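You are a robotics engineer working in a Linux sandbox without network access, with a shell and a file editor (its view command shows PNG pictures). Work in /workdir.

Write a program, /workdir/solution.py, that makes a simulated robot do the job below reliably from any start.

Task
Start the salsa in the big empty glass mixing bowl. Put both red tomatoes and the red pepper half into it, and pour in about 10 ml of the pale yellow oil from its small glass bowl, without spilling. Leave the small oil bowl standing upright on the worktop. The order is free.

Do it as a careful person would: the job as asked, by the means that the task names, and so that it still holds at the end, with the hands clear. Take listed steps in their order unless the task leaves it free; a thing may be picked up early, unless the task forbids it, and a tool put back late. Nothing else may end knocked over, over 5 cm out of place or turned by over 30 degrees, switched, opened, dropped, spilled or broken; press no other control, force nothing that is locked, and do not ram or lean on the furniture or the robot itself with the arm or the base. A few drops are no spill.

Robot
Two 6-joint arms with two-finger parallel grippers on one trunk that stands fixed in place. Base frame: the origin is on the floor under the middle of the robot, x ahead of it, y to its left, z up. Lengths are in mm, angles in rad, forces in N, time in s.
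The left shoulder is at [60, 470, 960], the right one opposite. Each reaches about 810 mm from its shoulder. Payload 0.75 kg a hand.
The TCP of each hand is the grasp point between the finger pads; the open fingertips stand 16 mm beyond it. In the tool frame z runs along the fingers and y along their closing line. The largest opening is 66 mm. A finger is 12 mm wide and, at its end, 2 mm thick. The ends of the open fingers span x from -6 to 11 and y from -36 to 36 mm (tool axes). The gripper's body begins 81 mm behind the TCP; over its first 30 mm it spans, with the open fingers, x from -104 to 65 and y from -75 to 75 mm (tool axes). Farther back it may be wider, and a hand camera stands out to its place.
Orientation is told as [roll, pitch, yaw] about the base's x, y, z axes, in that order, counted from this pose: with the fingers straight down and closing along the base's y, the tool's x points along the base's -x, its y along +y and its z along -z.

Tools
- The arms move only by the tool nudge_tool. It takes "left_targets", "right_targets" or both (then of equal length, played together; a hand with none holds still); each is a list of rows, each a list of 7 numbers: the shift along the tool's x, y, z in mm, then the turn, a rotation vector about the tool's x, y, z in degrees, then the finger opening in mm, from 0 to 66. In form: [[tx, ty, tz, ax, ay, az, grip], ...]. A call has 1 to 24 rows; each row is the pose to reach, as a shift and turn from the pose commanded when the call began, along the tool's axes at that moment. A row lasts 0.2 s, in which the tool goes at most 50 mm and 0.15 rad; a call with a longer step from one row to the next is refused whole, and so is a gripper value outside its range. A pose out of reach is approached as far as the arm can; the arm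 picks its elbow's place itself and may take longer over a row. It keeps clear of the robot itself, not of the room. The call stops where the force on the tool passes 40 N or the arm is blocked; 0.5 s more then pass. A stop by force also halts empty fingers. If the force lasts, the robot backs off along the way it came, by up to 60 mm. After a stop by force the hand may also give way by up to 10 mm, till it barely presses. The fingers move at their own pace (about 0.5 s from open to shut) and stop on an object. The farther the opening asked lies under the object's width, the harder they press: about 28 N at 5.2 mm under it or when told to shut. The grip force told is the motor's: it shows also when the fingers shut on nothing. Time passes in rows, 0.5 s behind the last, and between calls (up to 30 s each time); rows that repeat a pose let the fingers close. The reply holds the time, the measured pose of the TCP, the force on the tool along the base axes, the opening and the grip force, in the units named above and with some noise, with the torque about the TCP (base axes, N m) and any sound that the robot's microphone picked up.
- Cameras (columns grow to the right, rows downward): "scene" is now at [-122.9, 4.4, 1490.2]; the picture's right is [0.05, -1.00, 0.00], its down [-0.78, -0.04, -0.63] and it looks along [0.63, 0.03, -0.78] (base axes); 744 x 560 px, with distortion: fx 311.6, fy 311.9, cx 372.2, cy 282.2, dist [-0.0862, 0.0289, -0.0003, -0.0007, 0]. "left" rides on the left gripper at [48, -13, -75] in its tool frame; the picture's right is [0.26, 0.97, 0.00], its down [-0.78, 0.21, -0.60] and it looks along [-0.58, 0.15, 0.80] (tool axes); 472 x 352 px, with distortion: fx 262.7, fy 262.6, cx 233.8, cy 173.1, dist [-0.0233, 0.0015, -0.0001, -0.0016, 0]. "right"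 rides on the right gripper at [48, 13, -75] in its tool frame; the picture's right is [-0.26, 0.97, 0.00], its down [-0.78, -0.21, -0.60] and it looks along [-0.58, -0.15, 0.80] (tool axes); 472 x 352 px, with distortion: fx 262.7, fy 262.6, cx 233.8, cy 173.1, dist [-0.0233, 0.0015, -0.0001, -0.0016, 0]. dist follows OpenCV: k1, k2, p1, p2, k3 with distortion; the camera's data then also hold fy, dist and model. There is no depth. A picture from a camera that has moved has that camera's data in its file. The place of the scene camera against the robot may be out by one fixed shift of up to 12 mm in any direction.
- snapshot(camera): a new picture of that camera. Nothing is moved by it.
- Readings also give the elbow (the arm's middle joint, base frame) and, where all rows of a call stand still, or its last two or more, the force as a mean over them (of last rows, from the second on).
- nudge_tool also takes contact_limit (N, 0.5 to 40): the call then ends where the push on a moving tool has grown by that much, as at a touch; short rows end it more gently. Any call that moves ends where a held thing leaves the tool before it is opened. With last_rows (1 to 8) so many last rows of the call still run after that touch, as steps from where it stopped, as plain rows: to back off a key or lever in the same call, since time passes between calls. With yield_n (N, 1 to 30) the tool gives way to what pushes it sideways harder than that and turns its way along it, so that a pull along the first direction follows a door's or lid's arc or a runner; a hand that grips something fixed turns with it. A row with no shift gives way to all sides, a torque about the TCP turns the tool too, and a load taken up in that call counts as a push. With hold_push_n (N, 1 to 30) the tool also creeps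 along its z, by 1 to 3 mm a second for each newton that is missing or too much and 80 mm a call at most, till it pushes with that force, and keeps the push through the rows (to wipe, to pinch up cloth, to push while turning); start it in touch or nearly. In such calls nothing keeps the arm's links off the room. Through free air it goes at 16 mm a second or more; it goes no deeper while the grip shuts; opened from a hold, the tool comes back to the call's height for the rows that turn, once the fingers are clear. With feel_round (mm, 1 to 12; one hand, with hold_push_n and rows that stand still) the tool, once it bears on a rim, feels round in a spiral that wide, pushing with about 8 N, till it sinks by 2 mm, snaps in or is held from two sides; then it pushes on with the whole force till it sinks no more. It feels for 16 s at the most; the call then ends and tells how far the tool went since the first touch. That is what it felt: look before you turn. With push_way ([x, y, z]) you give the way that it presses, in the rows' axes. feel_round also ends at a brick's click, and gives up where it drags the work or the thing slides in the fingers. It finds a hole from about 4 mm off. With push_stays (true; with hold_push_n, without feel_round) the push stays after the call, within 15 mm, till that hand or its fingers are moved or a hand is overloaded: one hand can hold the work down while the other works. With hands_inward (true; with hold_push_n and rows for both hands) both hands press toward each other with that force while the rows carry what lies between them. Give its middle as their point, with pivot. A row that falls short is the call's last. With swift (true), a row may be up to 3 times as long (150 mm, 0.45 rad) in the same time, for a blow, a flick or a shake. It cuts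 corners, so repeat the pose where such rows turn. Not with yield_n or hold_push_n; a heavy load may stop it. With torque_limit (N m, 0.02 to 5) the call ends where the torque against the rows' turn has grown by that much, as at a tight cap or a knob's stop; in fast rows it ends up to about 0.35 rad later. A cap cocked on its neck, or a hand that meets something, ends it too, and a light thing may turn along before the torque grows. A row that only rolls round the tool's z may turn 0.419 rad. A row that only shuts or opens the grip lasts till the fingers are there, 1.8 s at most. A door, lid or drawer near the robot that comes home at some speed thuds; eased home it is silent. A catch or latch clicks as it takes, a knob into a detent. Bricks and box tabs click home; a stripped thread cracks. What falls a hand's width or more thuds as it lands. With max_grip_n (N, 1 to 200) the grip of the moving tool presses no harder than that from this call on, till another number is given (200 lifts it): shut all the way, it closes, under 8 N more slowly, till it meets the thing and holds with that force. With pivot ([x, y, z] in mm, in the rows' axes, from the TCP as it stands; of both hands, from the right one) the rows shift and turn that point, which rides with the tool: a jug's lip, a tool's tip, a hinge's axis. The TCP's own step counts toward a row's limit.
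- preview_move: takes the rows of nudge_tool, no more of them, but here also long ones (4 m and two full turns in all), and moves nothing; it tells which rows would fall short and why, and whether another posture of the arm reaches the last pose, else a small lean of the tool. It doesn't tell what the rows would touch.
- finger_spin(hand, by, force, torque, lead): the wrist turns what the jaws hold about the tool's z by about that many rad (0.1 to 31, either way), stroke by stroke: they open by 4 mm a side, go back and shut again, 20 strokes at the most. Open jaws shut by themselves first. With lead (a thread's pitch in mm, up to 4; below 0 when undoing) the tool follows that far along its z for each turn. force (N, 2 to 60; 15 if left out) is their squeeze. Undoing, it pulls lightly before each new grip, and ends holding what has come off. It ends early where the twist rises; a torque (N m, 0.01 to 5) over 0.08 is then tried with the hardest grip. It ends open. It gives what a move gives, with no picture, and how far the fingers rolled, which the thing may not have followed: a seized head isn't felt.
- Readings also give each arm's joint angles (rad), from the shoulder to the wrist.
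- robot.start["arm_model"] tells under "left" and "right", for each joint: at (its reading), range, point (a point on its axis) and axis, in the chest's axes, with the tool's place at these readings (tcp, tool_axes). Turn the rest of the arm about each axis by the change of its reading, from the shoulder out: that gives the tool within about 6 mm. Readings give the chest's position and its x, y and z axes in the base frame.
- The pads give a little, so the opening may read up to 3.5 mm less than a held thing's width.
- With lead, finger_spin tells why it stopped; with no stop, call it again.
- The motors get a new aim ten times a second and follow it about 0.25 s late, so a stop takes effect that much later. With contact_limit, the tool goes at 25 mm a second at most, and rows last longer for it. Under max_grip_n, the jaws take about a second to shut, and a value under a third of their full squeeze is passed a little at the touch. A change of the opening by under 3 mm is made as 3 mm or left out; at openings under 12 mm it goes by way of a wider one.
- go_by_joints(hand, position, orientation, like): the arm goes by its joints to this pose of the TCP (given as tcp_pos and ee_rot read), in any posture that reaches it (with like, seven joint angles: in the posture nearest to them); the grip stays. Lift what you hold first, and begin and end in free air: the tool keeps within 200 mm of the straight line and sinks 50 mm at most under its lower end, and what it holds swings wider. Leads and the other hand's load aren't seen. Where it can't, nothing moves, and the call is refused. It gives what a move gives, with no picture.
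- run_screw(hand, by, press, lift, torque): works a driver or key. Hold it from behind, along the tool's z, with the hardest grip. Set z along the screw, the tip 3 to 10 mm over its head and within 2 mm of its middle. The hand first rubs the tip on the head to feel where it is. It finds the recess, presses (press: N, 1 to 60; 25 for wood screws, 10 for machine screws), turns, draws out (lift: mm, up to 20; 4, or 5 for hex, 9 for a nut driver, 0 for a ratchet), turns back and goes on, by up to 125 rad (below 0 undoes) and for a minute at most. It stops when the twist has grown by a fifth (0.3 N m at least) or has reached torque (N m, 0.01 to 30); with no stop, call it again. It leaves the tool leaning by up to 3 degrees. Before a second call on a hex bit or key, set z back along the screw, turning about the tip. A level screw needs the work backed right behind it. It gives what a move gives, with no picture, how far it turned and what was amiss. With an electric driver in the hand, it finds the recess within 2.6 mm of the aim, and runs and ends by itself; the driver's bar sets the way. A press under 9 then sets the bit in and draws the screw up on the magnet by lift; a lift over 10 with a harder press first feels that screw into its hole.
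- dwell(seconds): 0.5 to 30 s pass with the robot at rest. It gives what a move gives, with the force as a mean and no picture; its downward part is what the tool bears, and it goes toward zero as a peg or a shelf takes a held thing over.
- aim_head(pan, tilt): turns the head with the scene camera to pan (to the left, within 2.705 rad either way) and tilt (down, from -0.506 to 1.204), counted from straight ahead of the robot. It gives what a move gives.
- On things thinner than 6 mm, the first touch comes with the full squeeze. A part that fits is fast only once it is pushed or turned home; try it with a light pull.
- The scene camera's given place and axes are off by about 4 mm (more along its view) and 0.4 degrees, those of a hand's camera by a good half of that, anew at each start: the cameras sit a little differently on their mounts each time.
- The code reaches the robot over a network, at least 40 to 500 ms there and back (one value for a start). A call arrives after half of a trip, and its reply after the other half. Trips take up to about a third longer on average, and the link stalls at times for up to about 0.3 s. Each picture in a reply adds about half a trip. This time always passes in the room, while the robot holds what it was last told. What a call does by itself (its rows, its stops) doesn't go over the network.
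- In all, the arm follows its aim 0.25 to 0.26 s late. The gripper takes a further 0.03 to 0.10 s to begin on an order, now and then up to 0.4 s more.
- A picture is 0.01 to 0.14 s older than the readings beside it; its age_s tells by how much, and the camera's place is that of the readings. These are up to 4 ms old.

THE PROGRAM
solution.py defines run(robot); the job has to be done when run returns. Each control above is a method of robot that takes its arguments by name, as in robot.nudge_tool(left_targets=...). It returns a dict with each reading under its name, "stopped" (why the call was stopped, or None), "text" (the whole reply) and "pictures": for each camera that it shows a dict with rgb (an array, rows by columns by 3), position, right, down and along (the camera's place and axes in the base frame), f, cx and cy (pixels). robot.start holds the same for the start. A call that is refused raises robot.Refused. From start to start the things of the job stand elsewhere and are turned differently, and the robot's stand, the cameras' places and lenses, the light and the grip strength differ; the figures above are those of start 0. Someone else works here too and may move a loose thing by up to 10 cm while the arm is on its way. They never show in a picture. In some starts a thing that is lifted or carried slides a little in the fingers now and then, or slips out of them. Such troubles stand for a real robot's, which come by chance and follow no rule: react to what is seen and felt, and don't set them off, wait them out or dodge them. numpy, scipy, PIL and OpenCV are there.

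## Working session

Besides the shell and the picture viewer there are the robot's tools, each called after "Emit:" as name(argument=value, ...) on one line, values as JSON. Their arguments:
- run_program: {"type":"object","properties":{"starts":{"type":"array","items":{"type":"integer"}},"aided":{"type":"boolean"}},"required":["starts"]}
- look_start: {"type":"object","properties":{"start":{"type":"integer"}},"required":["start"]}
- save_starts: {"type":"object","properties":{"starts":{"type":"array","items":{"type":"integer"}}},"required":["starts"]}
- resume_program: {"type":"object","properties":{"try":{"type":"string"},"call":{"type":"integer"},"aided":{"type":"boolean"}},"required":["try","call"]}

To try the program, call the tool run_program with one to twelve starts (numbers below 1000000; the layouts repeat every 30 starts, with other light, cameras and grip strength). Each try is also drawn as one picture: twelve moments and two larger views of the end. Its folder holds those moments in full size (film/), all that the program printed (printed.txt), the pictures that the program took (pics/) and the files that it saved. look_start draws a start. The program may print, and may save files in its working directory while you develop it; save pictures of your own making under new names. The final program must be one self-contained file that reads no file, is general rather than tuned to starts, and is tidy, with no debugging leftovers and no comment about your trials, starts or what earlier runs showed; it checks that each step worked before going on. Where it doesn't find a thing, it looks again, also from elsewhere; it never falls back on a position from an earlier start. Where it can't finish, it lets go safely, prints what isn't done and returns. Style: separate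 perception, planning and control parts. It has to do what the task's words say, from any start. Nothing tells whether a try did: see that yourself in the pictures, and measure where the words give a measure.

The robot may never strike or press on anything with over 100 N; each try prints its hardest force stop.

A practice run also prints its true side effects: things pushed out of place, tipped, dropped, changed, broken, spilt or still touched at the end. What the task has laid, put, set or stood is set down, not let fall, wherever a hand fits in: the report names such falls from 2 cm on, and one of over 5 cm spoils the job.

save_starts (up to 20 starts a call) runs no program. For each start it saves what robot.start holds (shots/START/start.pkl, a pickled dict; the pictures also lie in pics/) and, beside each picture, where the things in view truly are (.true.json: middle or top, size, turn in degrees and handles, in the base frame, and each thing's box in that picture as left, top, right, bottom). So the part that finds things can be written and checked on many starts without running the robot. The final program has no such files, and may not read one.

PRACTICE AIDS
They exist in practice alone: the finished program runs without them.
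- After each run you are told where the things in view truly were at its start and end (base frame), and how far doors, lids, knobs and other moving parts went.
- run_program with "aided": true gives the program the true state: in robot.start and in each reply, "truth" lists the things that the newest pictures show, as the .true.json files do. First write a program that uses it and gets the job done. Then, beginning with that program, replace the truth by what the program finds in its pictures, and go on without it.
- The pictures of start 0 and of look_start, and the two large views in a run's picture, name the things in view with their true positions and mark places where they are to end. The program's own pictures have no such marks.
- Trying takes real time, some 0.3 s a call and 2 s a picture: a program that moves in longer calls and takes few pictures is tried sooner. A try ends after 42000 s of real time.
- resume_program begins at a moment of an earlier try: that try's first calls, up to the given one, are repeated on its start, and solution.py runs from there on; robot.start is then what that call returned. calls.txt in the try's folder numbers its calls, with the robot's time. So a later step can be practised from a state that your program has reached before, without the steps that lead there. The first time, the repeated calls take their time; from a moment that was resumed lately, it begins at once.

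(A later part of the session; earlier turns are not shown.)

```bash
cd /workdir && cat src/d_plan.py src/e_arm.py
```

```text
# ---------------------------------------------------------------- planning: shapes and obstacles

SAFE = TOP + BIG_HEIGHT + 20     # things travel above this height
PAD = np.array([3.3, 0.0, 0.0])  # the middle between the finger pads, on the tool


def along(corners, spacing):
    """Points on the lines from corner to corner."""
    corners = np.array(corners, float)
    return np.vstack([np.linspace(a, b, int(norm(b - a) / spacing) + 2) for a, b in zip(corners, corners[1:])])


def rings(levels, count=16):
    return np.vstack([radius * heading(np.arange(count) * 2 * np.pi / count) + height * UP for radius, height in levels])


@lru_cache(None)
def hand_shape(opening, mirror):
    """Points on the hand's outline, in the tool's frame."""
    finger = [(16, -1, 9, 36), (0, -7, 11, 41), (-20, -14, 17, 49), (-40, -21, 25, 59), (-55, -27, 29, 62), (-72, -23, 21, 60)]
    parts = [along([(level[edge], side * (level[3] - (OPEN - opening) / 2), level[0]) for level in finger], 10)
             for edge in (1, 2) for side in (-1, 1)]
    boxes = [(-23, 23, -76, 76, (-72, -99)), (-30, 30, -30, 30, (-72,)), (38, 62, 2, 22, (-72, -92)),
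             (-112, -60, -23, 23, (-96, -136)), (-42, 25, -25, 25, (-99, -135)), (-28, 28, -28, 28, (-165, -200))]
    for x0, x1, y0, y1, levels in boxes:
        parts += [along([(x0, y0, z), (x1, y0, z), (x1, y1, z), (x0, y1, z), (x0, y0, z)], 16) for z in levels]
    return np.unique(np.vstack(parts), axis=0) * [1, mirror, 1]


def vegetable_shape(thing):
    """Points on a vegetable as it lies."""
    if thing.kind == "tomato":
        return thing.centre + 24.5 * rings([(np.cos(a), 0.92 * np.sin(a)) for a in np.linspace(-1.5, 1.5, 7)], 10)
    outline = thing.outline[::max(1, len(thing.outline) // 16)] - thing.centre
    return thing.centre + np.vstack([outline * share - UP * depth for share, depth in ((1, 0), (0.9, 13), (0.6, 24), (0.25, 28))])


SMALL_BOWL_SHAPE = rings([(25, 0), (33, 12), (38, 26), (41, 29), (41, 38)])


class Room:
    """What a hand has to keep clear of: the mixing bowl's wall, and lumps given as (middle, radius, top)."""

    WALL = np.array([(0, 3), (48, 3), (60, 11), (73, 26), (83, 41), (90, 56), (95, 72), (97, 80), (100, 84), (100, 96)])
    GAPS = cv2.distanceTransform(cv2.polylines(np.ones((300, 300), np.uint8), [WALL.astype(np.int32)], False, 0),
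                                 cv2.DIST_L2, 5) - 3

    def __init__(self, bowl, lumps=()):
        self.bowl = bowl
        self.lumps = np.array([(*centre[:2], radius, top) for centre, radius, top in lumps]).reshape(-1, 4)

    def without(self, point):
        return Room(self.bowl, [(lump, lump[2], lump[3]) for lump in self.lumps if norm(lump[:2] - point[:2]) > 25])

    def clearance(self, points):
        """The least gap between these points and any obstacle; below 0 where they meet one."""
        points = points[points[:, 2] < SAFE]
        if len(points) == 0:
            return 20.0
        radius = np.hypot(points[:, 0] - self.bowl[0], points[:, 1] - self.bowl[1])
        gap = self.GAPS[np.clip(points[:, 2] - TOP + 0.5, 0, 299).astype(int), np.minimum(radius + 0.5, 299).astype(int)].min()
        if len(self.lumps):
            aside = norm(points[:, None, :2] - self.lumps[:, :2]) - self.lumps[:, 2]
            gap = min(gap, np.maximum(aside, points[:, None, 2] - self.lumps[:, 3]).min())
        return float(gap)

    def cost(self, way, shape, wanted=10.0):
        """What it costs to move the shape along the way: nothing with the wanted gap, everything with none."""
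        gap = self.clearance(way[-1].outer(shape))
        if gap > 0:
            for pose in subdivide(way, 15, 0.15):
                gap = min(gap, self.clearance(pose.outer(shape)))
        return np.inf if gap <= 0 else (max(0.0, wanted - gap) / 4) ** 2


def subdivide(way, step, swing):
    poses = [way[0]]
    for a, b in zip(way, way[1:]):
        distance, angle = a.gap(b)
        count = int(max(distance / step, angle / swing)) + 1
        poses += [a.toward(b, (k + 1) / count) for k in range(count)]
    return poses


# ---------------------------------------------------------------- planning: ways of one hand

def cheapest(costs, complete, tries=20000):
    """The best plan, or None. complete(index, spare) gives a candidate's extra cost and plan, or None."""
    best, best_cost = None, np.inf
    for flat in np.argsort(costs, axis=None)[:tries]:
        index = np.unravel_index(flat, costs.shape)
        if costs[index] >= best_cost - 0.1:
            break
        result = complete(*index, best_cost - costs[index])
        if result:
            best_cost, best = costs[index] + result[0], result[1]
    return best


class Grasp:
    """How to take a thing: the way in, the way out, the opening, and the thing's shape on the tool."""

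    def __init__(self, way_in, way_out, opening, shape):
        self.way_in, self.way_out, self.opening, self.shape = way_in, way_out, opening, shape
        self.pose = way_in[-1]


class Planner:
    """Searches for poses and ways that one arm can reach and that keep clear of the room."""

    LEANS = (0.15, 0.3, 0.42, 0.54, 0.66, 0.78, 0.9, 1.0)

    def __init__(self, calibration, mirror):
        self.calibration, self.chain, self.mirror = calibration, calibration.chain, mirror
        turns = [(0.0, 0.0)] + [(side, lean) for lean in self.LEANS for side in np.arange(-6, 6) * np.pi / 6]
        self.axes = np.array([tool_axes(side, lean, side - twist) for side, lean in turns for twist in np.arange(-7, 8) * 0.39])

    def azimuth(self, point):
        return bearing(point - self.calibration.shoulder())

    def axes_at(self, point):
        return turn(UP * self.azimuth(point)) @ self.axes

    def strain(self, places, axes):
        """How awkward tool poses are: leaning, twisted or near the end of the arm's reach. Infinite beyond it."""
        arm = places + axes @ self.chain.wrist - self.calibration.shoulder()
        spare = self.calibration.reach() - norm(arm)
        side = np.cross(UP, unit(arm * [1, 1, 0]))
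        lean = np.arccos(np.clip(-axes[..., 2, 2], -1, 1))
        twist = np.arctan2(np.sum(axes[..., 0] * side, -1), np.sum(axes[..., 1] * side, -1))
        cost = (lean / 0.6) ** 2 + (np.sum(axes[..., 2] * side, -1) / 0.6) ** 2 + (twist / 1.8) ** 2
        return np.where(spare > 6, cost + (np.maximum(25 - spare, 0) / 20) ** 2, np.inf)

    def within_reach(self, pose):
        """The pose, drawn level toward the shoulder as far as the arm's length demands."""
        arm = pose.outer(self.chain.wrist) - self.calibration.shoulder()
        allowed = np.sqrt(max((self.calibration.reach() - 10) ** 2 - arm[2] ** 2, 0))
        return pose.shifted(-unit(at_height(arm, 0)) * max(0.0, norm(arm[:2]) - allowed))

    def raised(self, pose, shape):
        return self.within_reach(pose.shifted(UP * max(0.0, SAFE - pose.outer(shape)[:, 2].min())))

    def can_follow(self, way):
        q = None
        for pose in subdivide(way, 60, 0.4):
            q = self.calibration.joints(pose, q)
            if q is None or not self.chain.allows(q, 0.07) or q[4] < 0.25:
                return False
        return True

    def crossing(self, q, goal, shape):
        """Poses from these readings to the goal's posture, on a way by the joints that stays high."""
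        end = self.calibration.joints(goal)
        if end is None:
            raise Trouble("a pose is out of reach")
        shares = np.linspace(0, 1, int(np.abs(end - q).max() / 0.15) + 3)
        for arch in np.arange(0, 0.5, 0.05):
            way = [self.calibration.tool(q + t * (end - q) - np.eye(6)[1] * arch * np.sin(np.pi * t)) for t in shares]
            lowest = [pose.outer(shape)[:, 2].min() for pose in way]
            if min(lowest) > min(lowest[0], lowest[-1], SAFE) - 3:
                break
        return way[1:-1] + [goal]

    def viewpoint(self, room, target, steepness):
        """A high pose from which the camera sees the target between the open fingers."""
        camera, hand, axes = self.calibration.camera_on_tool(), hand_shape(OPEN, self.mirror), self.axes_at(target)
        sights = axes @ camera.R @ unit(np.array([0, -0.33, 1]))
        drop = ((camera.p - hand) @ axes[:, 2].T).max(0)
        distances = np.maximum(205, (SAFE + drop - target[2]) / np.maximum(-sights[:, 2], 0.1))
        places = target - sights * distances[:, None] - axes @ camera.p
        costs = self.strain(places, axes) + steepness * np.arccos(np.clip(-sights[:, 2], -1, 1)) ** 2

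        def complete(i, spare):
            line = target - sights[i] * np.arange(30, 150, 8)[:, None]
            extra = np.clip(25 - Room(room.bowl).clearance(line), 0, 25) / 10
            pose = Pose(places[i], axes[i])
            return (extra, pose) if extra < spare and self.can_follow([pose]) else None

        return cheapest(costs, complete)

    def complete_grasp(self, room, pose, opening, back, body, spare):
        """The extra cost and the Grasp that end at this pose, or None. The body is the thing's shape as it lies."""
        hand = hand_shape(opening, self.mirror)
        if pose.outer(hand)[:, 2].min() < TOP + 3 or room.clearance(pose.outer(hand)) <= 0:
            return None
        near = pose.shifted(-back * pose.R[:, 2])
        way_in = [self.raised(near, hand), near, pose]
        cost = room.cost(way_in, hand)
        if cost >= spare:
            return None
        # What stands under the mixing bowl's rim is first drawn out from under it.
        overhang = max(0.0, BIG_RIM + 12 - norm((body - room.bowl)[:, :2]).min())
        free = pose.shifted(12 * UP + overhang * unit(at_height(body.mean(0) - room.bowl, 0)))
        shape = pose.inner(body)
        loaded = np.vstack([hand, shape])
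        way_out = [pose, free, self.raised(free, loaded)]
        cost += room.cost(way_out[1:], loaded, 6)
        if cost >= spare or not self.can_follow(way_in + way_out[1:]):
            return None
        return cost, Grasp(way_in, way_out, opening, shape)

    def grasp_vegetable(self, room, thing):
        if thing.kind == "tomato":
            axes = self.axes_at(thing.centre)
            middles, costs = thing.centre + 2 * UP, (axes[:, 2, 1] / 0.35) ** 2
        else:
            options = [(middle, tool_axes(angle + flip - np.pi / 2, lean), cost)
                       for middle, angle, cost in spans(thing) for flip in (0, np.pi) for lean in np.arange(-0.9, 0.91, 0.15)]
            if not options:
                return None
            middles, axes, costs = map(np.array, zip(*options))
        places, body = middles - axes @ PAD, vegetable_shape(thing)
        return cheapest(costs + self.strain(places, axes),
                        lambda i, spare: self.complete_grasp(room, Pose(places[i], axes[i]), OPEN, 52, body, spare))

    def release(self, room, shape, opening):
        """A way that takes the held shape down to the mixing bowl's bottom."""
        axes, loaded = self.axes_at(room.bowl), np.vstack([hand_shape(opening, self.mirror), shape])
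        outward = turn(UP * self.azimuth(room.bowl))
        spots = np.vstack([rings([(radius, height)], max(1, radius // 3)) for radius in (0, 18, 32, 45, 58)
                           for height in (7, 12, 18, 26, 36)]) @ outward.T
        # Each candidate has the thing's middle over a spot, and its lowest point that high over the bottom.
        middle = axes @ shape.mean(0)
        middle[:, 2] = (shape @ axes[:, 2].T).min(0)
        places = (room.bowl + 6 * UP + spots)[:, None] - middle
        near_side = norm(spots[:, :2] + 25 * outward[:2, 0])
        costs = ((spots[:, 2] / 11) ** 2 + (near_side / 50) ** 2)[:, None] + 0.6 * self.strain(places, axes)
        for k, spot in enumerate(spots):
            if room.clearance(room.bowl + spot + rings([(8, 7), (17, 14), (23, 28)], 8)) < 1:
                costs[k] = np.inf

        def complete(k, i, spare):
            pose = Pose(places[k, i], axes[i])
            if room.clearance(pose.outer(loaded)) <= 0:
                return None
            way = [self.raised(pose, loaded), self.within_reach(pose.shifted(-35 * pose.R[:, 2])), pose]
            cost = room.cost(way, loaded, 8)
            return (cost, way) if cost < spare and self.can_follow(way) else None

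        return cheapest(costs, complete)

    def pinch(self, room, foot, tilt):
        """A Grasp of the small bowl by its wall, from which it can be poured into the mixing bowl."""
        options = []
        for side in self.azimuth(foot) + np.arange(24) * np.pi / 12:
            outward = heading(side)
            fingers, closing = -np.cos(0.3) * UP - np.sin(0.3) * outward, np.cos(0.3) * outward - np.sin(0.3) * UP
            square = np.column_stack([np.cross(self.mirror * closing, fingers), self.mirror * closing, fingers])
            pad = foot + SMALL_HEIGHT * UP + 40.3 * outward + 8 * fingers
            for slant in (0, 0.25, -0.25, 0.5, -0.5, 0.75, -0.75):
                axes = turn(closing * slant) @ square
                options.append((pad - axes @ (PAD + [0, 0, 8]), axes, (slant / 0.25) ** 2))
        places, axes, costs = map(np.array, zip(*options))

        def complete(i, spare):
            result = self.complete_grasp(room, Pose(places[i], axes[i]), 22, 40, foot + SMALL_BOWL_SHAPE, spare)
            if result:
                grasp = result[1]
                if self.pour(room, grasp.way_out[-1], grasp.pose.inverse() @ Pose(foot, np.eye(3)), tilt):
                    return result
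            return None

        return cheapest(costs + self.strain(places, axes), complete)

    def pour(self, room, start, held, tilt):
        """A Pour for the small bowl that sits on the tool as held, carried upright from the start pose."""
        loaded = np.vstack([hand_shape(4, self.mirror), held.outer(SMALL_BOWL_SHAPE)])
        pinched, outward = bearing(held.inner(PAD)), turn(UP * self.azimuth(room.bowl))
        sides = [(side, ((abs(side) - 1.9) / 0.5) ** 2 + 1.5 * (side < 0)) for side in (1.55, 1.9, 2.3, 2.7, -1.55, -1.9, -2.3)]
        spots = np.vstack([rings([(radius, height)], max(1, radius // 5)) for radius in (0, 25, 42)
                           for height in (108, 122, 138)]) @ outward.T
        pours, costs = [], []
        for side, cost in sides:
            spout = held @ Pose(np.zeros(3), turn(UP * (pinched + self.mirror * side)))
            for swing in np.arange(-12, 13) * 0.2:
                pours.append(Pour(spout, bearing(start.R @ spout.R[:, 0]) + swing, room.bowl))
                costs.append(cost + (swing / 2) ** 2)
        strain = 0
        for angle in (0.3, tilt + 0.12):
            poses = [pour.pose(angle) for pour in pours]
            strain += 0.5 * self.strain(spots[:, None] + [pose.p for pose in poses], np.array([pose.R for pose in poses]))
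        costs = strain + costs + ((norm(spots[:, :2]) / 35) ** 2 + ((spots[:, 2] - 108) / 20) ** 2)[:, None]

        def complete(k, i, spare):
            pour = Pour(pours[i].spout, pours[i].direction, room.bowl + spots[k])
            if room.clearance(pour.pose(tilt).outer(loaded)) <= 0:
                return None
            pour.way_in = [self.raised(pour.pose(0), loaded), self.within_reach(pour.pose(0.15).shifted(20 * UP)), pour.pose(0.3)]
            way = pour.way_in + pour.tilting(0.3, tilt + 0.12)
            cost = room.cost(way, loaded, 12)
            return (cost, pour) if cost < spare and self.can_follow([start] + way) else None

        return cheapest(costs, complete, 3000)


class Pour:
    """Tool poses that tilt the small bowl about its lip. The spout is the bowl's pose on the tool, x toward the lip."""

    def __init__(self, spout, direction, lip):
        self.spout, self.direction, self.lip, self.way_in = spout, direction, lip, []

    def pose(self, tilt):
        axes = turn(UP * self.direction) @ turn([0, tilt, 0])
        return Pose(self.lip - axes @ [SMALL_RIM, 0, SMALL_HEIGHT], axes) @ self.spout.inverse()

    def tilting(self, start, end):
        return [self.pose(tilt) for tilt in np.linspace(start, end, int(abs(end - start) / 0.12) + 2)[1:]]


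def pouring_tilt(volume):
    """The tilt at which the small bowl keeps just this much oil."""
    return np.radians(np.interp(volume, [2, 6.5, 10, 14.6, 20.5, 28, 38, 50], [65, 55, 50, 45, 40, 35, 30, 25]))


def spans(thing):
    """Where the fingers can close across an outline: the middle, the closing line's bearing, and a cost."""
    outline = along(np.vstack([thing.outline, thing.outline[:1]]), 1.0) - thing.centre
    for angle in np.arange(0, np.pi, 0.13):
        closing, aside = heading(angle), heading(angle + np.pi / 2)
        depth, offset = outline @ closing, outline @ aside
        for shift in np.arange(-12, 13, 3):
            strips = [depth[np.abs(offset - shift - nudge) < 8] for nudge in (-3, 0, 3)]
            if min(map(len, strips)) == 0:
                continue
            ends = np.array([(strip.min(), strip.max()) for strip in strips])
            width, slopes = ends[1, 1] - ends[1, 0], (ends[2] - ends[0]) / 6
            if 30 < width < OPEN - 4:
                cost = (max(width - 52, 0) / 4) ** 2 + np.sum((slopes / 0.25) ** 2) + (shift / 9) ** 2
                yield thing.centre + closing * ends[1].mean() + aside * shift - 3 * UP, angle, cost


# ---------------------------------------------------------------- control: one arm

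class Arm:
    """Moves one hand to true poses, leading each soft joint by what its friction and sag take."""

    SAG = np.array([0.0, -0.008, -0.004, 0.0, 0.0, 0.0])
    FRICTION = np.array([0.003, 0.013, 0.009, 0.004, 0.006, 0.003])

    def __init__(self, robot, side):
        start = robot.start
        self.robot, self.side, self.mirror = robot, side, 1 if side == "right" else -1
        chest = Pose(start["chest position"], Rotation.from_matrix(np.array(start["chest axes"]).T).as_matrix())
        self.chain = Chain(start["arm_model"][side], chest)
        self.read(start)
        self.aim = self.reading
        picture = (start["pictures"] if side in start["pictures"] else robot.snapshot(camera=side)["pictures"])[side]
        self.calibration = Calibration(self.chain, self.reading.inverse() @ View(picture).pose)
        self.sag, self.friction, self.way = self.SAG.copy(), self.FRICTION.copy(), np.zeros(6)
        self.grip, self.fingertips_seen = self.width, 0

    def read(self, reply):
        self.reading = Pose(reply[self.side + "_tcp_pos"],
                            Rotation.from_euler("xyz", reply[self.side + "_ee_rot"]).as_matrix() @ FINGERS_DOWN)
        q = np.array(reply[self.side + "_joint angles"], float)[self.chain.used]
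        finer = self.chain.inverse(self.reading, q)
        self.q = finer if finer is not None and np.abs(finer - q).max() < 0.01 else q
        self.width = reply[self.side + "_width"]

    @property
    def pose(self):
        return self.calibration.tool(self.q)

    def play(self, aims, **options):
        """Sends the aims as rows; returns why the robot stopped, or None."""
        for first in range(0, len(aims), 24):
            part = aims[first:first + 24]
            rows = [[*map(float, self.aim.inner(aim.p)), *map(float, np.degrees(turn_of(self.aim.R.T @ aim.R))),
                     float(self.grip)] for aim in part]
            reply = self.robot.nudge_tool(**{self.side + "_targets": rows}, **options)
            self.read(reply)
            self.aim = self.reading if reply["stopped"] else part[-1]
            if reply["stopped"]:
                return reply["stopped"]
        return None

    def track(self, poses, step, swing):
        """Joint readings along straight lines through the poses, easing in and out."""
        poses = [self.pose] + list(poses)
        spans = [max(d / step, a / swing, 1e-6) for d, a in (u.gap(v) for u, v in zip(poses, poses[1:]))]
        marks = np.r_[0, np.cumsum(spans)]
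        count = int(np.ceil(marks[-1])) + (2 if marks[-1] > 0.5 else 0)
        speeds = np.minimum(1, np.minimum(np.arange(1, count + 1), np.arange(count, 0, -1)) / 3)
        q, track = self.q, []
        for mark in np.cumsum(speeds) / speeds.sum() * marks[-1]:
            k = min(int(np.searchsorted(marks, mark)), len(spans)) - 1
            q = self.calibration.joints(poses[k].toward(poses[k + 1], (mark - marks[k]) / spans[k]), q)
            if q is None or not self.chain.allows(q):
                raise Trouble(f"the {self.side} arm cannot reach along its way")
            track.append(q)
        return track

    def follow(self, poses, step=30.0, swing=0.09, **options):
        """Moves through the poses; returns why the robot stopped, or None."""
        last, aims, way = self.q, [], self.way
        moved = np.zeros(6, bool)
        for q in self.track(poses, step, swing):
            goes = np.abs(q - last) > 0.0012
            moved |= goes
            way, last = np.where(goes, np.sign(q - last), way), np.where(goes, q, last)
            aim = self.chain.forward(q + self.sag + way * self.friction)[0]
            before = aims[-1] if aims else self.aim
            distance, angle = before.gap(aim)
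            pieces = int(max(distance / 45, angle / 0.14)) + 1
            aims += [before.toward(aim, (k + 1) / pieces) for k in range(pieces)]
        stopped = self.play(aims + aims[-1:], **options)
        self.way = way
        if not stopped:
            miss = np.clip(q - self.q, -0.02, 0.02) * moved
            self.sag = np.clip(self.sag + 0.6 * miss, self.SAG - 0.03, self.SAG + 0.03)
            self.friction = np.clip(self.friction + 0.3 * miss * way, 0.3 * self.FRICTION, 2.5 * self.FRICTION)
            if np.abs(q - self.q).max() > 0.035:
                # More than friction explains: the robot has cut the command short, so take it from the readings.
                self.aim = self.chain.forward(self.q + self.sag + way * self.friction)[0]
        return stopped

    def go(self, *poses, within=None, **options):
        """Moves through the poses and, with a tolerance, corrects until the last is met."""
        stopped = self.follow(poses, **options)
        for _ in range(4 if within else 0):
            distance, angle = self.pose.gap(poses[-1])
            if stopped or (distance < within and angle < within / 150):
                break
            stopped = self.follow(poses[-1:], **options)
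        return stopped

    def set_grip(self, width, force=None):
        self.grip = width
        return self.play([self.aim] * 3, **({"max_grip_n": force} if force else {}))

    def look(self, worktop, avoid=()):
        """A new picture of this hand's camera, with its true pose."""
        view = View(self.robot.snapshot(camera=self.side)["pictures"][self.side])
        read = view.pose @ self.calibration.mount.inverse()
        q = self.chain.inverse(read, self.q)
        if q is not None and np.abs(q - self.q).max() < 0.03:
            self.q = q
        if self.width > OPEN - 1 and self.fingertips_seen < 6:
            for tip, pixel in fingertips(view, self.calibration.camera_on_tool(), self.mirror):
                self.calibration.learn_fingertip(view, tip, pixel)
                self.fingertips_seen += 1
        view.pose = self.calibration.camera(self.q)
        cov = worktop.locate(view, self.calibration.count < 2, avoid)
        view.located = cov is not None
        if view.located:
            self.calibration.learn(self.q, view.pose, cov)
            view.pose = self.calibration.camera(self.q)
        return view
```

```bash
cd /workdir && cat src/x_dbg.py ex6.py ex7.py t20.py ld.py
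```

```text
import pickle, time
np.set_printoptions(suppress=True, precision=2, linewidth=200)
LOG=[]
class Rec:
    def __init__(s,r): s.r=r; s.start=r.start; s.Refused=r.Refused; s.n=0; s.t=0
    def __getattr__(s,name):
        f=getattr(s.r,name)
        def g(**kw):
            rep=f(**kw); s.n+=1; s.t=rep.get('t',s.t)
            if 'truth' in rep: s.truth=rep['truth']
            if rep.get('stopped'): print('  [%d] STOP'%s.n,rep['stopped'])
            for line in rep.get('text','').split('\n'):
                if 'sound' in line or 'heard' in line: print('  [%d]'%s.n,line)
            if name=='nudge_tool':
                s.rep=rep
                for line in rep['text'].split('\n'):
                    if not line.startswith(('t:','left_','right_','chest','head','left joints','right joints')): print('  [%d] TEXT'%s.n,line)
            if name=='snapshot': s.pic=rep['pictures'][kw['camera']]
            return rep
        return g
def truth(robot,name):
    T=getattr(robot,'truth',None) or robot.start['truth']
    return [t for t in T if t['name']==name]
def keep(robot,tag,view=None,**kw):
    T=getattr(robot,'truth',None)
    LOG.append(dict(tag=tag,n=robot.n,t=robot.t,pic=robot.pic,pose=(view.pose.p,view.pose.R) if view else None,truth=T,**kw))
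def dump(robot): pickle.dump((robot.start,LOG),open('log.pkl','wb'))
def PR(p): return (p.p,p.R)
def go(arm,*poses,**kw):
    n=arm.robot.n; s=arm.go(*poses,**kw); a=arm.pose; b=poses[-1]
    print('[%d] go'%arm.robot.n,arm.side,b.p,'calls',arm.robot.n-n,'err',a.p-b.p,np.degrees(turn_of(a.R@b.R.T)),'w',arm.width,s or '')
    return s
def look(arm,W,tag='',**kw):
    t=time.process_time(); e=arm.calibration.camera(arm.q); v=arm.look(W,**kw)
    print('[%d] look'%arm.robot.n,tag,arm.side,v.located,'upd',v.pose.p-e.p,np.degrees(turn_of(v.pose.R@e.R.T)),'cpu %.2f'%(time.process_time()-t))
    keep(arm.robot,tag,v,side=arm.side,tool=PR(arm.pose),q=arm.q,width=arm.width)
    return v
def scene(robot,tag='scene',**kw):
    v=View(robot.snapshot(camera='scene')['pictures']['scene']); keep(robot,tag,v,side='scene',**kw); return v
def run(robot):
    robot=Rec(robot)
    L,R=Arm(robot,'left'),Arm(robot,'right')
    robot.aim_head(pan=0.,tilt=0.75)
    W=Worktop(scene(robot))
    look(R,W); look(L,W)
    oil=np.array(truth(robot,'oil bowl')[0]['centre']); big=np.array(truth(robot,'glass mixing bowl')[0]['centre'])
    oil_t=oil.copy()
    az=bearing(oil-R.chain.shoulder)
    def survey(oil,tag):
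        for d,h,spin in [(0,150,0),(-25,70,0),(-10,55,-.5)]:
            go(R,Pose(oil+heading(az)*d+[0,0,h],tool_axes(az,0,spin))); v=look(R,W,tag)
            oil,r=quick_disc(v,oil); print('disc',oil,r)
        return oil
    oil=survey(oil,'before')
    big=big+at_height(oil-oil_t,0)
    alpha=.3
    u=heading(az+np.pi-.3)
    z=-np.cos(alpha)*UP-np.sin(alpha)*u; y=np.cos(alpha)*u-np.sin(alpha)*UP
    Rg=np.column_stack([np.cross(y,z),y,z])
    G=Pose(at_height(oil,938)+40.5*u+z*16-Rg@[3.8,0,16],Rg)
    R.set_grip(22)
    go(R,G.shifted(-z*40),within=2); look(R,W,'pre')
    go(R,G,within=1.2,step=8); look(R,W,'at'); print(truth(robot,'oil bowl'))
    R.set_grip(0); print('width',R.width); look(R,W,'closed'); print(truth(robot,'oil bowl'))
    G=R.pose; hold=G.inverse()@Pose(at_height(oil,TOP),np.column_stack([heading(bearing(u)+np.pi/2+.4),heading(bearing(u)+np.pi+.4),UP]))
    if go(R,G.shifted([0,0,30]),step=8): return dump(robot)
    look(R,W,'lift'); print(truth(robot,'oil bowl'))
    go(R,G.shifted([0,0,120]),step=15); look(R,W,'lift2'); print(truth(robot,'oil bowl'))
    azb=bearing(big-R.chain.shoulder)
    lip=at_height(big,1015)
    def pour(th):
        B=Pose([0,0,0],np.column_stack([heading(azb-np.pi/2-.2),heading(azb-.2),UP])); B=B.shifted(lip-B.outer([43,0,38]))
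        return B.turned(B.R[:,1]*th,lip)@hold.inverse()
    go(R,pour(0).shifted([0,0,45]-heading(azb)*20),step=15,swing=.04); look(R,W,'tilt0',avoid=[(big,110)]); go(R,pour(.15).shifted([0,0,35]),step=10,swing=.03); look(R,W,'tilt9',avoid=[(big,110)]); go(R,pour(.3).shifted([0,0,10]),step=10,swing=.03,within=2); look(R,W,'tilt',avoid=[(big,110)]); print(truth(robot,'oil bowl'))
    # left camera from the side
    azl=bearing(lip-L.chain.shoulder)
    go(L,Pose(lip-heading(azl)*220+[0,0,100],tool_axes(azl,.5,0)));look(L,W,'side')
    go(L,Pose(lip-heading(azl)*165+[0,0,45],tool_axes(azl,1.1,0)));look(L,W,'side')
    for d in [22,26,29,32,35,38,41]:
        go(R,pour(np.radians(d)),step=5,swing=.015); look(R,W,'tilt%d'%d,avoid=[(big,110)]); look(L,W,'side%d'%d); print(truth(robot,'oil bowl'))
        robot.dwell(seconds=2); look(R,W,'tiltw%d'%d,avoid=[(big,110)])
    go(R,pour(.3).shifted([0,0,10]),step=5,swing=.03,within=1.5); look(R,W,'back',avoid=[(big,110)]);look(L,W,'side')
    go(R,pour(0).shifted([0,0,45]-heading(azb)*20),G.shifted([0,0,120]),step=15,swing=.04); look(R,W,'lift2')
    go(R,G.shifted([0,0,15]),step=15,within=2); go(R,G,step=4,within=1); look(R,W,'down')
    R.set_grip(22); go(R,G.shifted(-z*45),step=10); R.set_grip(66)
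    survey(oil,'after')
    go(L,Pose(lip-heading(azl)*200+[0,0,100],tool_axes(azl,.5,0)))
    go(L,Pose(at_height(big,1090)-heading(azl)*90,tool_axes(azl,.2,0)));look(L,W,'puddle'); scene(robot)
    dump(robot)
def run(robot):
    robot=Rec(robot)
    L,R=Arm(robot,'left'),Arm(robot,'right')
    robot.aim_head(pan=0.,tilt=0.75)
    sv=scene(robot); W=Worktop(sv)
    look(R,W); look(L,W)
    big=find_mixing_bowl(sv); off=at_height(big-truth(robot,'glass mixing bowl')[0]['centre'],0); print('off',off)
    pep=np.array(truth(robot,'red pepper half')[0]['centre'])+off
    tom=[np.array(t['centre'])+off for t in truth(robot,'tomato')]
    az=bearing(pep-R.chain.shoulder)
    for d,h,lean,spin in [(0,150,0,0),(-25,70,0,0),(-25,70,0,-1.2),(0,60,-.3,-1.2),(-10,60,0,1.2),(-50,40,.6,0)]:
        go(R,Pose(pep+heading(az)*d+[0,0,h],tool_axes(az,lean,spin))); look(R,W,'pep')
    go(R,Pose([300,-470,1158],FINGERS_DOWN))
    t=min(tom,key=lambda t:t[0]); az=bearing(t-L.chain.shoulder)
    for d,h,lean,spin in [(0,150,0,0),(-10,60,0,0)]:
        go(L,Pose(t+heading(az)*d+[0,0,h],tool_axes(az,lean,spin))); look(L,W,'tom')
    go(L,Pose(t,tool_axes(az,0,0)),within=2,step=10); look(L,W,'tomat')
    L.set_grip(0,5); print('w',L.width,robot.rep['left_finger_force']); look(L,W,'tomclosed')
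    go(L,Pose(t+[0,0,160],tool_axes(az,0,0)),step=15); look(L,W,'tomlift'); print(truth(robot,'tomato'))
    az=bearing(big-L.chain.shoulder)
    go(L,Pose(at_height(big,1070),tool_axes(az,0.2,0))); look(L,W,'over',avoid=[(big,110)]); scene(robot); print(truth(robot,'tomato'))
    go(L,Pose(at_height(big,940),tool_axes(az,0.2,0)),step=10,within=2); look(L,W,'in',avoid=[(big,110)]); print(truth(robot,'tomato'))
    L.set_grip(60); look(L,W,'open',avoid=[(big,110)]); print(truth(robot,'tomato'))
    go(L,Pose(at_height(big,1070),tool_axes(az,0.2,0)),step=15); look(L,W,'over',avoid=[(big,110)]); print(truth(robot,'tomato'))
    L.set_grip(66)
    go(L,Pose(at_height(big,1130)-heading(az)*70,tool_axes(az,0.1,0)),step=15); look(L,W,'over',avoid=[(big,110)]); print(truth(robot,'tomato'))
    go(L,Pose(at_height(big,1080)-heading(az)*190,tool_axes(az,.7,0)),Pose(at_height(big,1010)-heading(az)*170,tool_axes(az,.9,0))); look(L,W,'side',avoid=[(big,110)])
    scene(robot)
    dump(robot)
from t17 import *
import time
def desc(p,P): 
    q=P.calibration.joints(p); return 'lean %.2f j %s'%(np.arccos(-p.R[2,2]),q[3:].round(1))
for s in map(int,sys.argv[1:]):
    st=pickle.load(open(f'shots/{s}/start.pkl','rb')); v=View(st['pictures']['scene']); PL={}
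    for h,m in (('right',1),('left',-1)):
        t=Pose(st[h+'_tcp_pos'],Rotation.from_euler('xyz',st[h+'_ee_rot']).as_matrix()@FINGERS_DOWN)
        PL[h]=Planner(Calibration(Chain(st['arm_model'][h],Pose([0,0,960],np.eye(3))),t.inverse()@View(st['pictures'][h]).pose),m)
    big=find_mixing_bowl([v]); F=find_vegetables(v); oil=at_height(spot_oil(v,big),TOP)
    lumps=[(oil,42,938)]+[(f.centre,25 if f.kind=='tomato' else 36,946 if f.kind=='tomato' else 931) for f in F]
    room=Room(big,lumps); print('== start',s)
    P=PL['right']; t0=time.time(); vp=P.viewpoint(room,oil+15*UP,12); c=(vp@P.calibration.camera_on_tool()).p-oil
    g=P.pinch(room.without(oil),oil,.75); po=g and P.pour(room.without(oil),g.way_out[-1],g.pose.inverse()@Pose(oil,np.eye(3)),.75)
    print(' oil view',desc(vp,P),'ang %.2f'%np.arctan2(norm(c[:2]),c[2]),'| pinch',g and desc(g.pose,P),'| pour',po and (desc(po.pose(.75),P),(po.lip-big).round(),round(bearing(po.spout.inner(PAD)),2)),'%.1fs'%(time.time()-t0))
    for f in sorted(F,key=lambda f:f.kind):
        P=PL['left' if f.kind=='tomato' else 'right']; t0=time.time(); room=room.without(f.centre)
        g=P.grasp_vegetable(room,f); r=g and P.release(room,g.shape,62)
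        if r:
            pts=r[-1].outer(g.shape); c=pts.mean(0); room=Room(big,[(l,l[2],l[3]) for l in room.lumps]+[(big+(c-big)*.8,25 if f.kind=='tomato' else 35,952 if f.kind=='tomato' else 940)])
        print(' ',f.kind[:3],g and desc(g.pose,P),'| rel',r and (desc(r[-1],P),(c-big)[:2].round(),'fall %.0f'%(pts[:,2].min()-906)),'%.1fs'%(time.time()-t0))
import pickle,sys,os,glob
for f in sorted(glob.glob('/workdir/src/[a-d]_*.py')): exec(open(f).read())
np.set_printoptions(suppress=True,linewidth=200,precision=2)
def load(run):
    start,log=pickle.load(open(run+'/log.pkl','rb'))
    return start,log
def view_of(e):
    v=View(e['pic']); 
    if e['pose']: v.pose=Pose(*e['pose'])
    return v
def bgr(v): return np.uint8(v.rgb[:,:,::-1]).copy()
def tile(ims,cols,out='v/m.png'):
    H=max(i.shape[0] for i in ims); W=max(i.shape[1] for i in ims)
    ims=[i if i.ndim==3 else cv2.cvtColor(i,cv2.COLOR_GRAY2BGR) for i in ims]
    ims=[cv2.copyMakeBorder(i,0,H-i.shape[0],0,W-i.shape[1],0) for i in ims]
    while len(ims)%cols: ims.append(np.zeros_like(ims[0]))
    cv2.imwrite(out,np.vstack([np.hstack(ims[i:i+cols]) for i in range(0,len(ims),cols)]))
def label(im,s): cv2.putText(im,str(s),(4,16),0,.5,(0,255,0),1); return im
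```

```bash
cd /workdir && ls; ls tries* runs* 2>/dev/null | head -40; cat t17.py; cat fake.py | head -80; cat show.py; python3 t20.py 0 3 20 22 5 9
```

```text
ex1.py
ex2.py
ex3.py
ex4.py
ex5.py
ex6.py
ex7.py
exq.py
fake.py
hull.npy
lay.py
ld.py
lib0.py
mk.py
mkspill.sh
mont.py
pics
runs
shots
show.py
solution.py
src
start0
t1.py
t10.py
t11.py
t12.py
t13.py
t14.py
t15.py
t16.py
t17.py
t18.py
t19.py
t2.py
t20.py
t3.py
t4.py
t5.py
t6.py
t7.py
t8.py
t9.py
v
vis.py
runs:
003_start4
004_start1
004_start4
005_start12
006_start0
007_start0
008_start0
009_start8
010_start0
011_start0
012_start0
013_start0
014_start0
015_start8
from ld import *
import json
def things(s): return json.load(open(f'shots/{s}/pics/000_scene.true.json'))['things']
def rim_score(view,low,high,radius,z,step=2.):
    P=plane_grid(np.array(low)-radius,np.array(high)+radius,step,z)
    g=view.sample(view.grey,P,cv2.INTER_CUBIC); ok=cv2.erode(view.shows(P).astype(np.uint8),np.ones((3,3)))
    gx,gy=np.gradient(blur(g,.5)); e=blur(gx*gx+gy*gy,1); e=e+np.median(e[ok>0])*2
    a,b=blur(gx*gx-gy*gy,1)/e*ok,blur(2*gx*gy,1)/e*ok
    n=int(radius/step)+5; x,y=np.mgrid[-n:n+1,-n:n+1]*step; r=np.hypot(x,y)+1e-9; w=np.exp(-.5*((r-radius)/2.5)**2); w/=w.sum()
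    S=cv2.filter2D(a,-1,w*(x*x-y*y)/r**2,borderType=0)+cv2.filter2D(b,-1,w*2*x*y/r**2,borderType=0)
    return P,S
if __name__=='__main__':
  out=[]
  for s in range(30):
    st=pickle.load(open(f'shots/{s}/start.pkl','rb')); v=View(st['pictures']['scene']); T=things(s)
    big=[t for t in T if t['name']=='glass mixing bowl'][0]['centre']
    best=[]
    for R in (94,96,98,100,102,104,106):
        P,S=rim_score(v,(250,-350),(750,350),R,998); k=np.unravel_index(S.argmax(),S.shape); c=P[k]
        S2=S[norm(P-c)>25].max(); best.append((S[k],R,S2,c))
    m=max(best,key=lambda b:b[0]); print(s,np.array([b[0] for b in best]),m[1],'2nd %.2f'%m[2],(m[3]-big)[:2])
"""Kinematic stand-in for the robot: checks a program's reach offline."""
from ld import *
import json
class Fake:
    class Refused(Exception): pass
    def __init__(s,n):
        s.start=pickle.load(open(f'shots/{n}/start.pkl','rb')); s.start['truth']=json.load(open(f'shots/{n}/pics/000_scene.true.json'))['things']
        s.ch={h:Chain(s.start['arm_model'][h],Pose([0,0,960],np.eye(3))) for h in('left','right')}
        s.q={h:s.ch[h].zero.copy() for h in s.ch}; s.w={h:66. for h in s.ch}
        s.mount={h:s.ch[h].tool.inverse()@View(s.start['pictures'][h]).pose for h in s.ch}
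    def rep(s):
        r={'stopped':None,'t':0,'text':''}
        for h,c in s.ch.items():
            T=c.forward(s.q[h])[0]; r[h+'_tcp_pos']=T.p; r[h+'_ee_rot']=Rotation.from_matrix(T.R@FINGERS_DOWN).as_euler('xyz'); r[h+'_joint angles']=np.insert(s.q[h],2,0); r[h+'_width']=s.w[h]; r[h+'_finger_force']=0
        return r
    def nudge_tool(s,**kw):
        for h,c in s.ch.items():
            T=c.forward(s.q[h])[0]
            for row in kw.get(h+'_targets',[]):
                s.q[h]=c.inverse(T@Pose(row[:3],turn(np.radians(row[3:6]))),s.q[h]); s.w[h]=row[6]
        return s.rep()
    def dwell(s,**k): return s.rep()
    aim_head=dwell
    def snapshot(s,camera):
        p=dict(s.start['pictures'][camera])
        if camera!='scene':
            T=s.ch[camera].forward(s.q[camera])[0]@s.mount[camera]; p.update(position=T.p,right=T.R[:,0],down=T.R[:,1],along=T.R[:,2])
        return {'pictures':{camera:p},'stopped':None}
from ld import *
import re
# show.py run scale cols regex
start,log=load(sys.argv[1]); sc=float(sys.argv[2])
tile([label(cv2.resize(e['pic']['rgb'][:,:,::-1].copy(),None,fx=sc,fy=sc,interpolation=cv2.INTER_CUBIC if sc>1 else cv2.INTER_AREA),f"{e['n']} {e['tag']}") for e in log if re.search(sys.argv[4],f"{e['n']} {e['tag']}")],int(sys.argv[3]))
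== start 0
 oil view lean 0.15 j [0.  1.9 0. ] ang 0.17 | pinch lean 0.30 j [-0.3  1.3  0. ] | pour ('lean 0.70 j [ 0.3  0.9 -0.5]', array([  0.,   0., 108.]), -1.9) 0.1s
  pep lean 0.00 j [0.  1.2 0.6] | rel ('lean 0.15 j [-0.   1.4  0. ]', array([-10., -15.]), 'fall 7') 0.2s
  tom lean 0.00 j [ 0.   1.3 -0. ] | rel ('lean 0.15 j [-0.1  1.4 -0.8]', array([18., 41.]), 'fall 18') 0.5s
  tom lean 0.00 j [ 0.   1.4 -0. ] | rel ('lean 0.15 j [ 0.1  1.7 -0. ]', array([-42.,  40.]), 'fall 26') 0.6s
== start 3
 oil view lean 0.42 j [0.2 1.4 1.8] ang 0.16 | pinch lean 0.30 j [-0.2  1.4 -0.6] | pour ('lean 0.80 j [ 0.7  1.1 -1.4]', array([ -6., -24., 108.]), -1.55) 0.1s
  pep lean 0.00 j [0.  1.4 1.1] | rel ('lean 0.54 j [-0.   1.1  0. ]', array([14., 12.]), 'fall 12') 0.7s
  tom lean 0.42 j [ 0.   1.1 -0. ] | rel ('lean 0.54 j [ 0.3  1.2 -1.2]', array([-56.,  17.]), 'fall 26') 0.4s
  tom lean 0.66 j [ 0.   0.8 -0. ] | rel None 0.3s
== start 20
 oil view lean 0.30 j [0.3 1.7 1.1] ang 0.19 | pinch lean 0.30 j [-0.3  1.5 -0.1] | pour ('lean 0.70 j [ 0.4  1.  -0.7]', array([ -5., -24., 108.]), -1.9) 0.1s
  pep lean 0.00 j [0.  1.3 0.2] | rel ('lean 0.30 j [-0.2  1.4  0. ]', array([  4., -18.]), 'fall 7') 0.2s
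  tom lean 0.00 j [-0.   1.4 -0. ] | rel ('lean 0.66 j [0.  1.  0.4]', array([-0., -0.]), 'fall 36') 1.0s
  tom lean 0.00 j [-0.   1.6 -0. ] | rel ('lean 1.00 j [-0.   0.6 -0. ]', array([ 38., -44.]), 'fall 36') 0.7s
== start 22
 oil view lean 0.15 j [0.2 1.8 0.7] ang 0.19 | pinch lean 0.30 j [-0.2  1.  -0.8] | pour ('lean 0.70 j [ 0.   0.7 -0. ]', array([  0.,   0., 108.]), -1.9) 0.1s
  pep lean 0.00 j [0.  1.1 0.7] | rel ('lean 0.00 j [-0.   1.4 -0. ]', array([-14., -12.]), 'fall 7') 0.2s
  tom lean 0.00 j [-0.   1.3 -0. ] | rel None 0.6s
  tom lean 0.15 j [-0.   1.4 -0. ] | rel None 0.6s
== start 5
 oil view lean 0.15 j [0.1 1.9 0.4] ang 0.18 | pinch lean 0.30 j [-0.3  1.2 -0.2] | pour ('lean 0.70 j [ 0.3  0.9 -0.6]', array([  0.,   0., 108.]), -1.9) 0.1s
  pep lean 0.00 j [0.  1.2 0.7] | rel ('lean 0.15 j [ 0.   1.4 -0. ]', array([-0.,  0.]), 'fall 7') 0.2s
  tom lean 0.00 j [ 0.   1.2 -0. ] | rel ('lean 0.15 j [0.1 1.7 0.4]', array([-53.,  24.]), 'fall 26') 1.4s
  tom lean 0.00 j [-0.   1.4 -0. ] | rel ('lean 0.15 j [-0.2  1.6 -0.8]', array([10., 57.]), 'fall 26') 0.8s
== start 9
 oil view lean 0.30 j [0.3 1.6 1.5] ang 0.08 | pinch lean 0.30 j [-0.3  1.5 -0. ] | pour ('lean 0.70 j [ 0.5  1.  -0.8]', array([  0.,   0., 108.]), -1.9) 0.1s
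  pep lean 0.15 j [-0.   1.1  0.2] | rel ('lean 0.15 j [-0.   1.5  0. ]', array([-12., -13.]), 'fall 7') 0.2s
  tom lean 0.15 j [-0.   1.3 -0.4] | rel ('lean 0.78 j [-0.5  0.9  0.7]', array([45., -2.]), 'fall 18') 0.9s
  tom lean 0.00 j [ 0.   1.5 -0. ] | rel ('lean 0.42 j [ 0.   1.2 -0. ]', array([-20.,  25.]), 'fall 36') 1.1s
```

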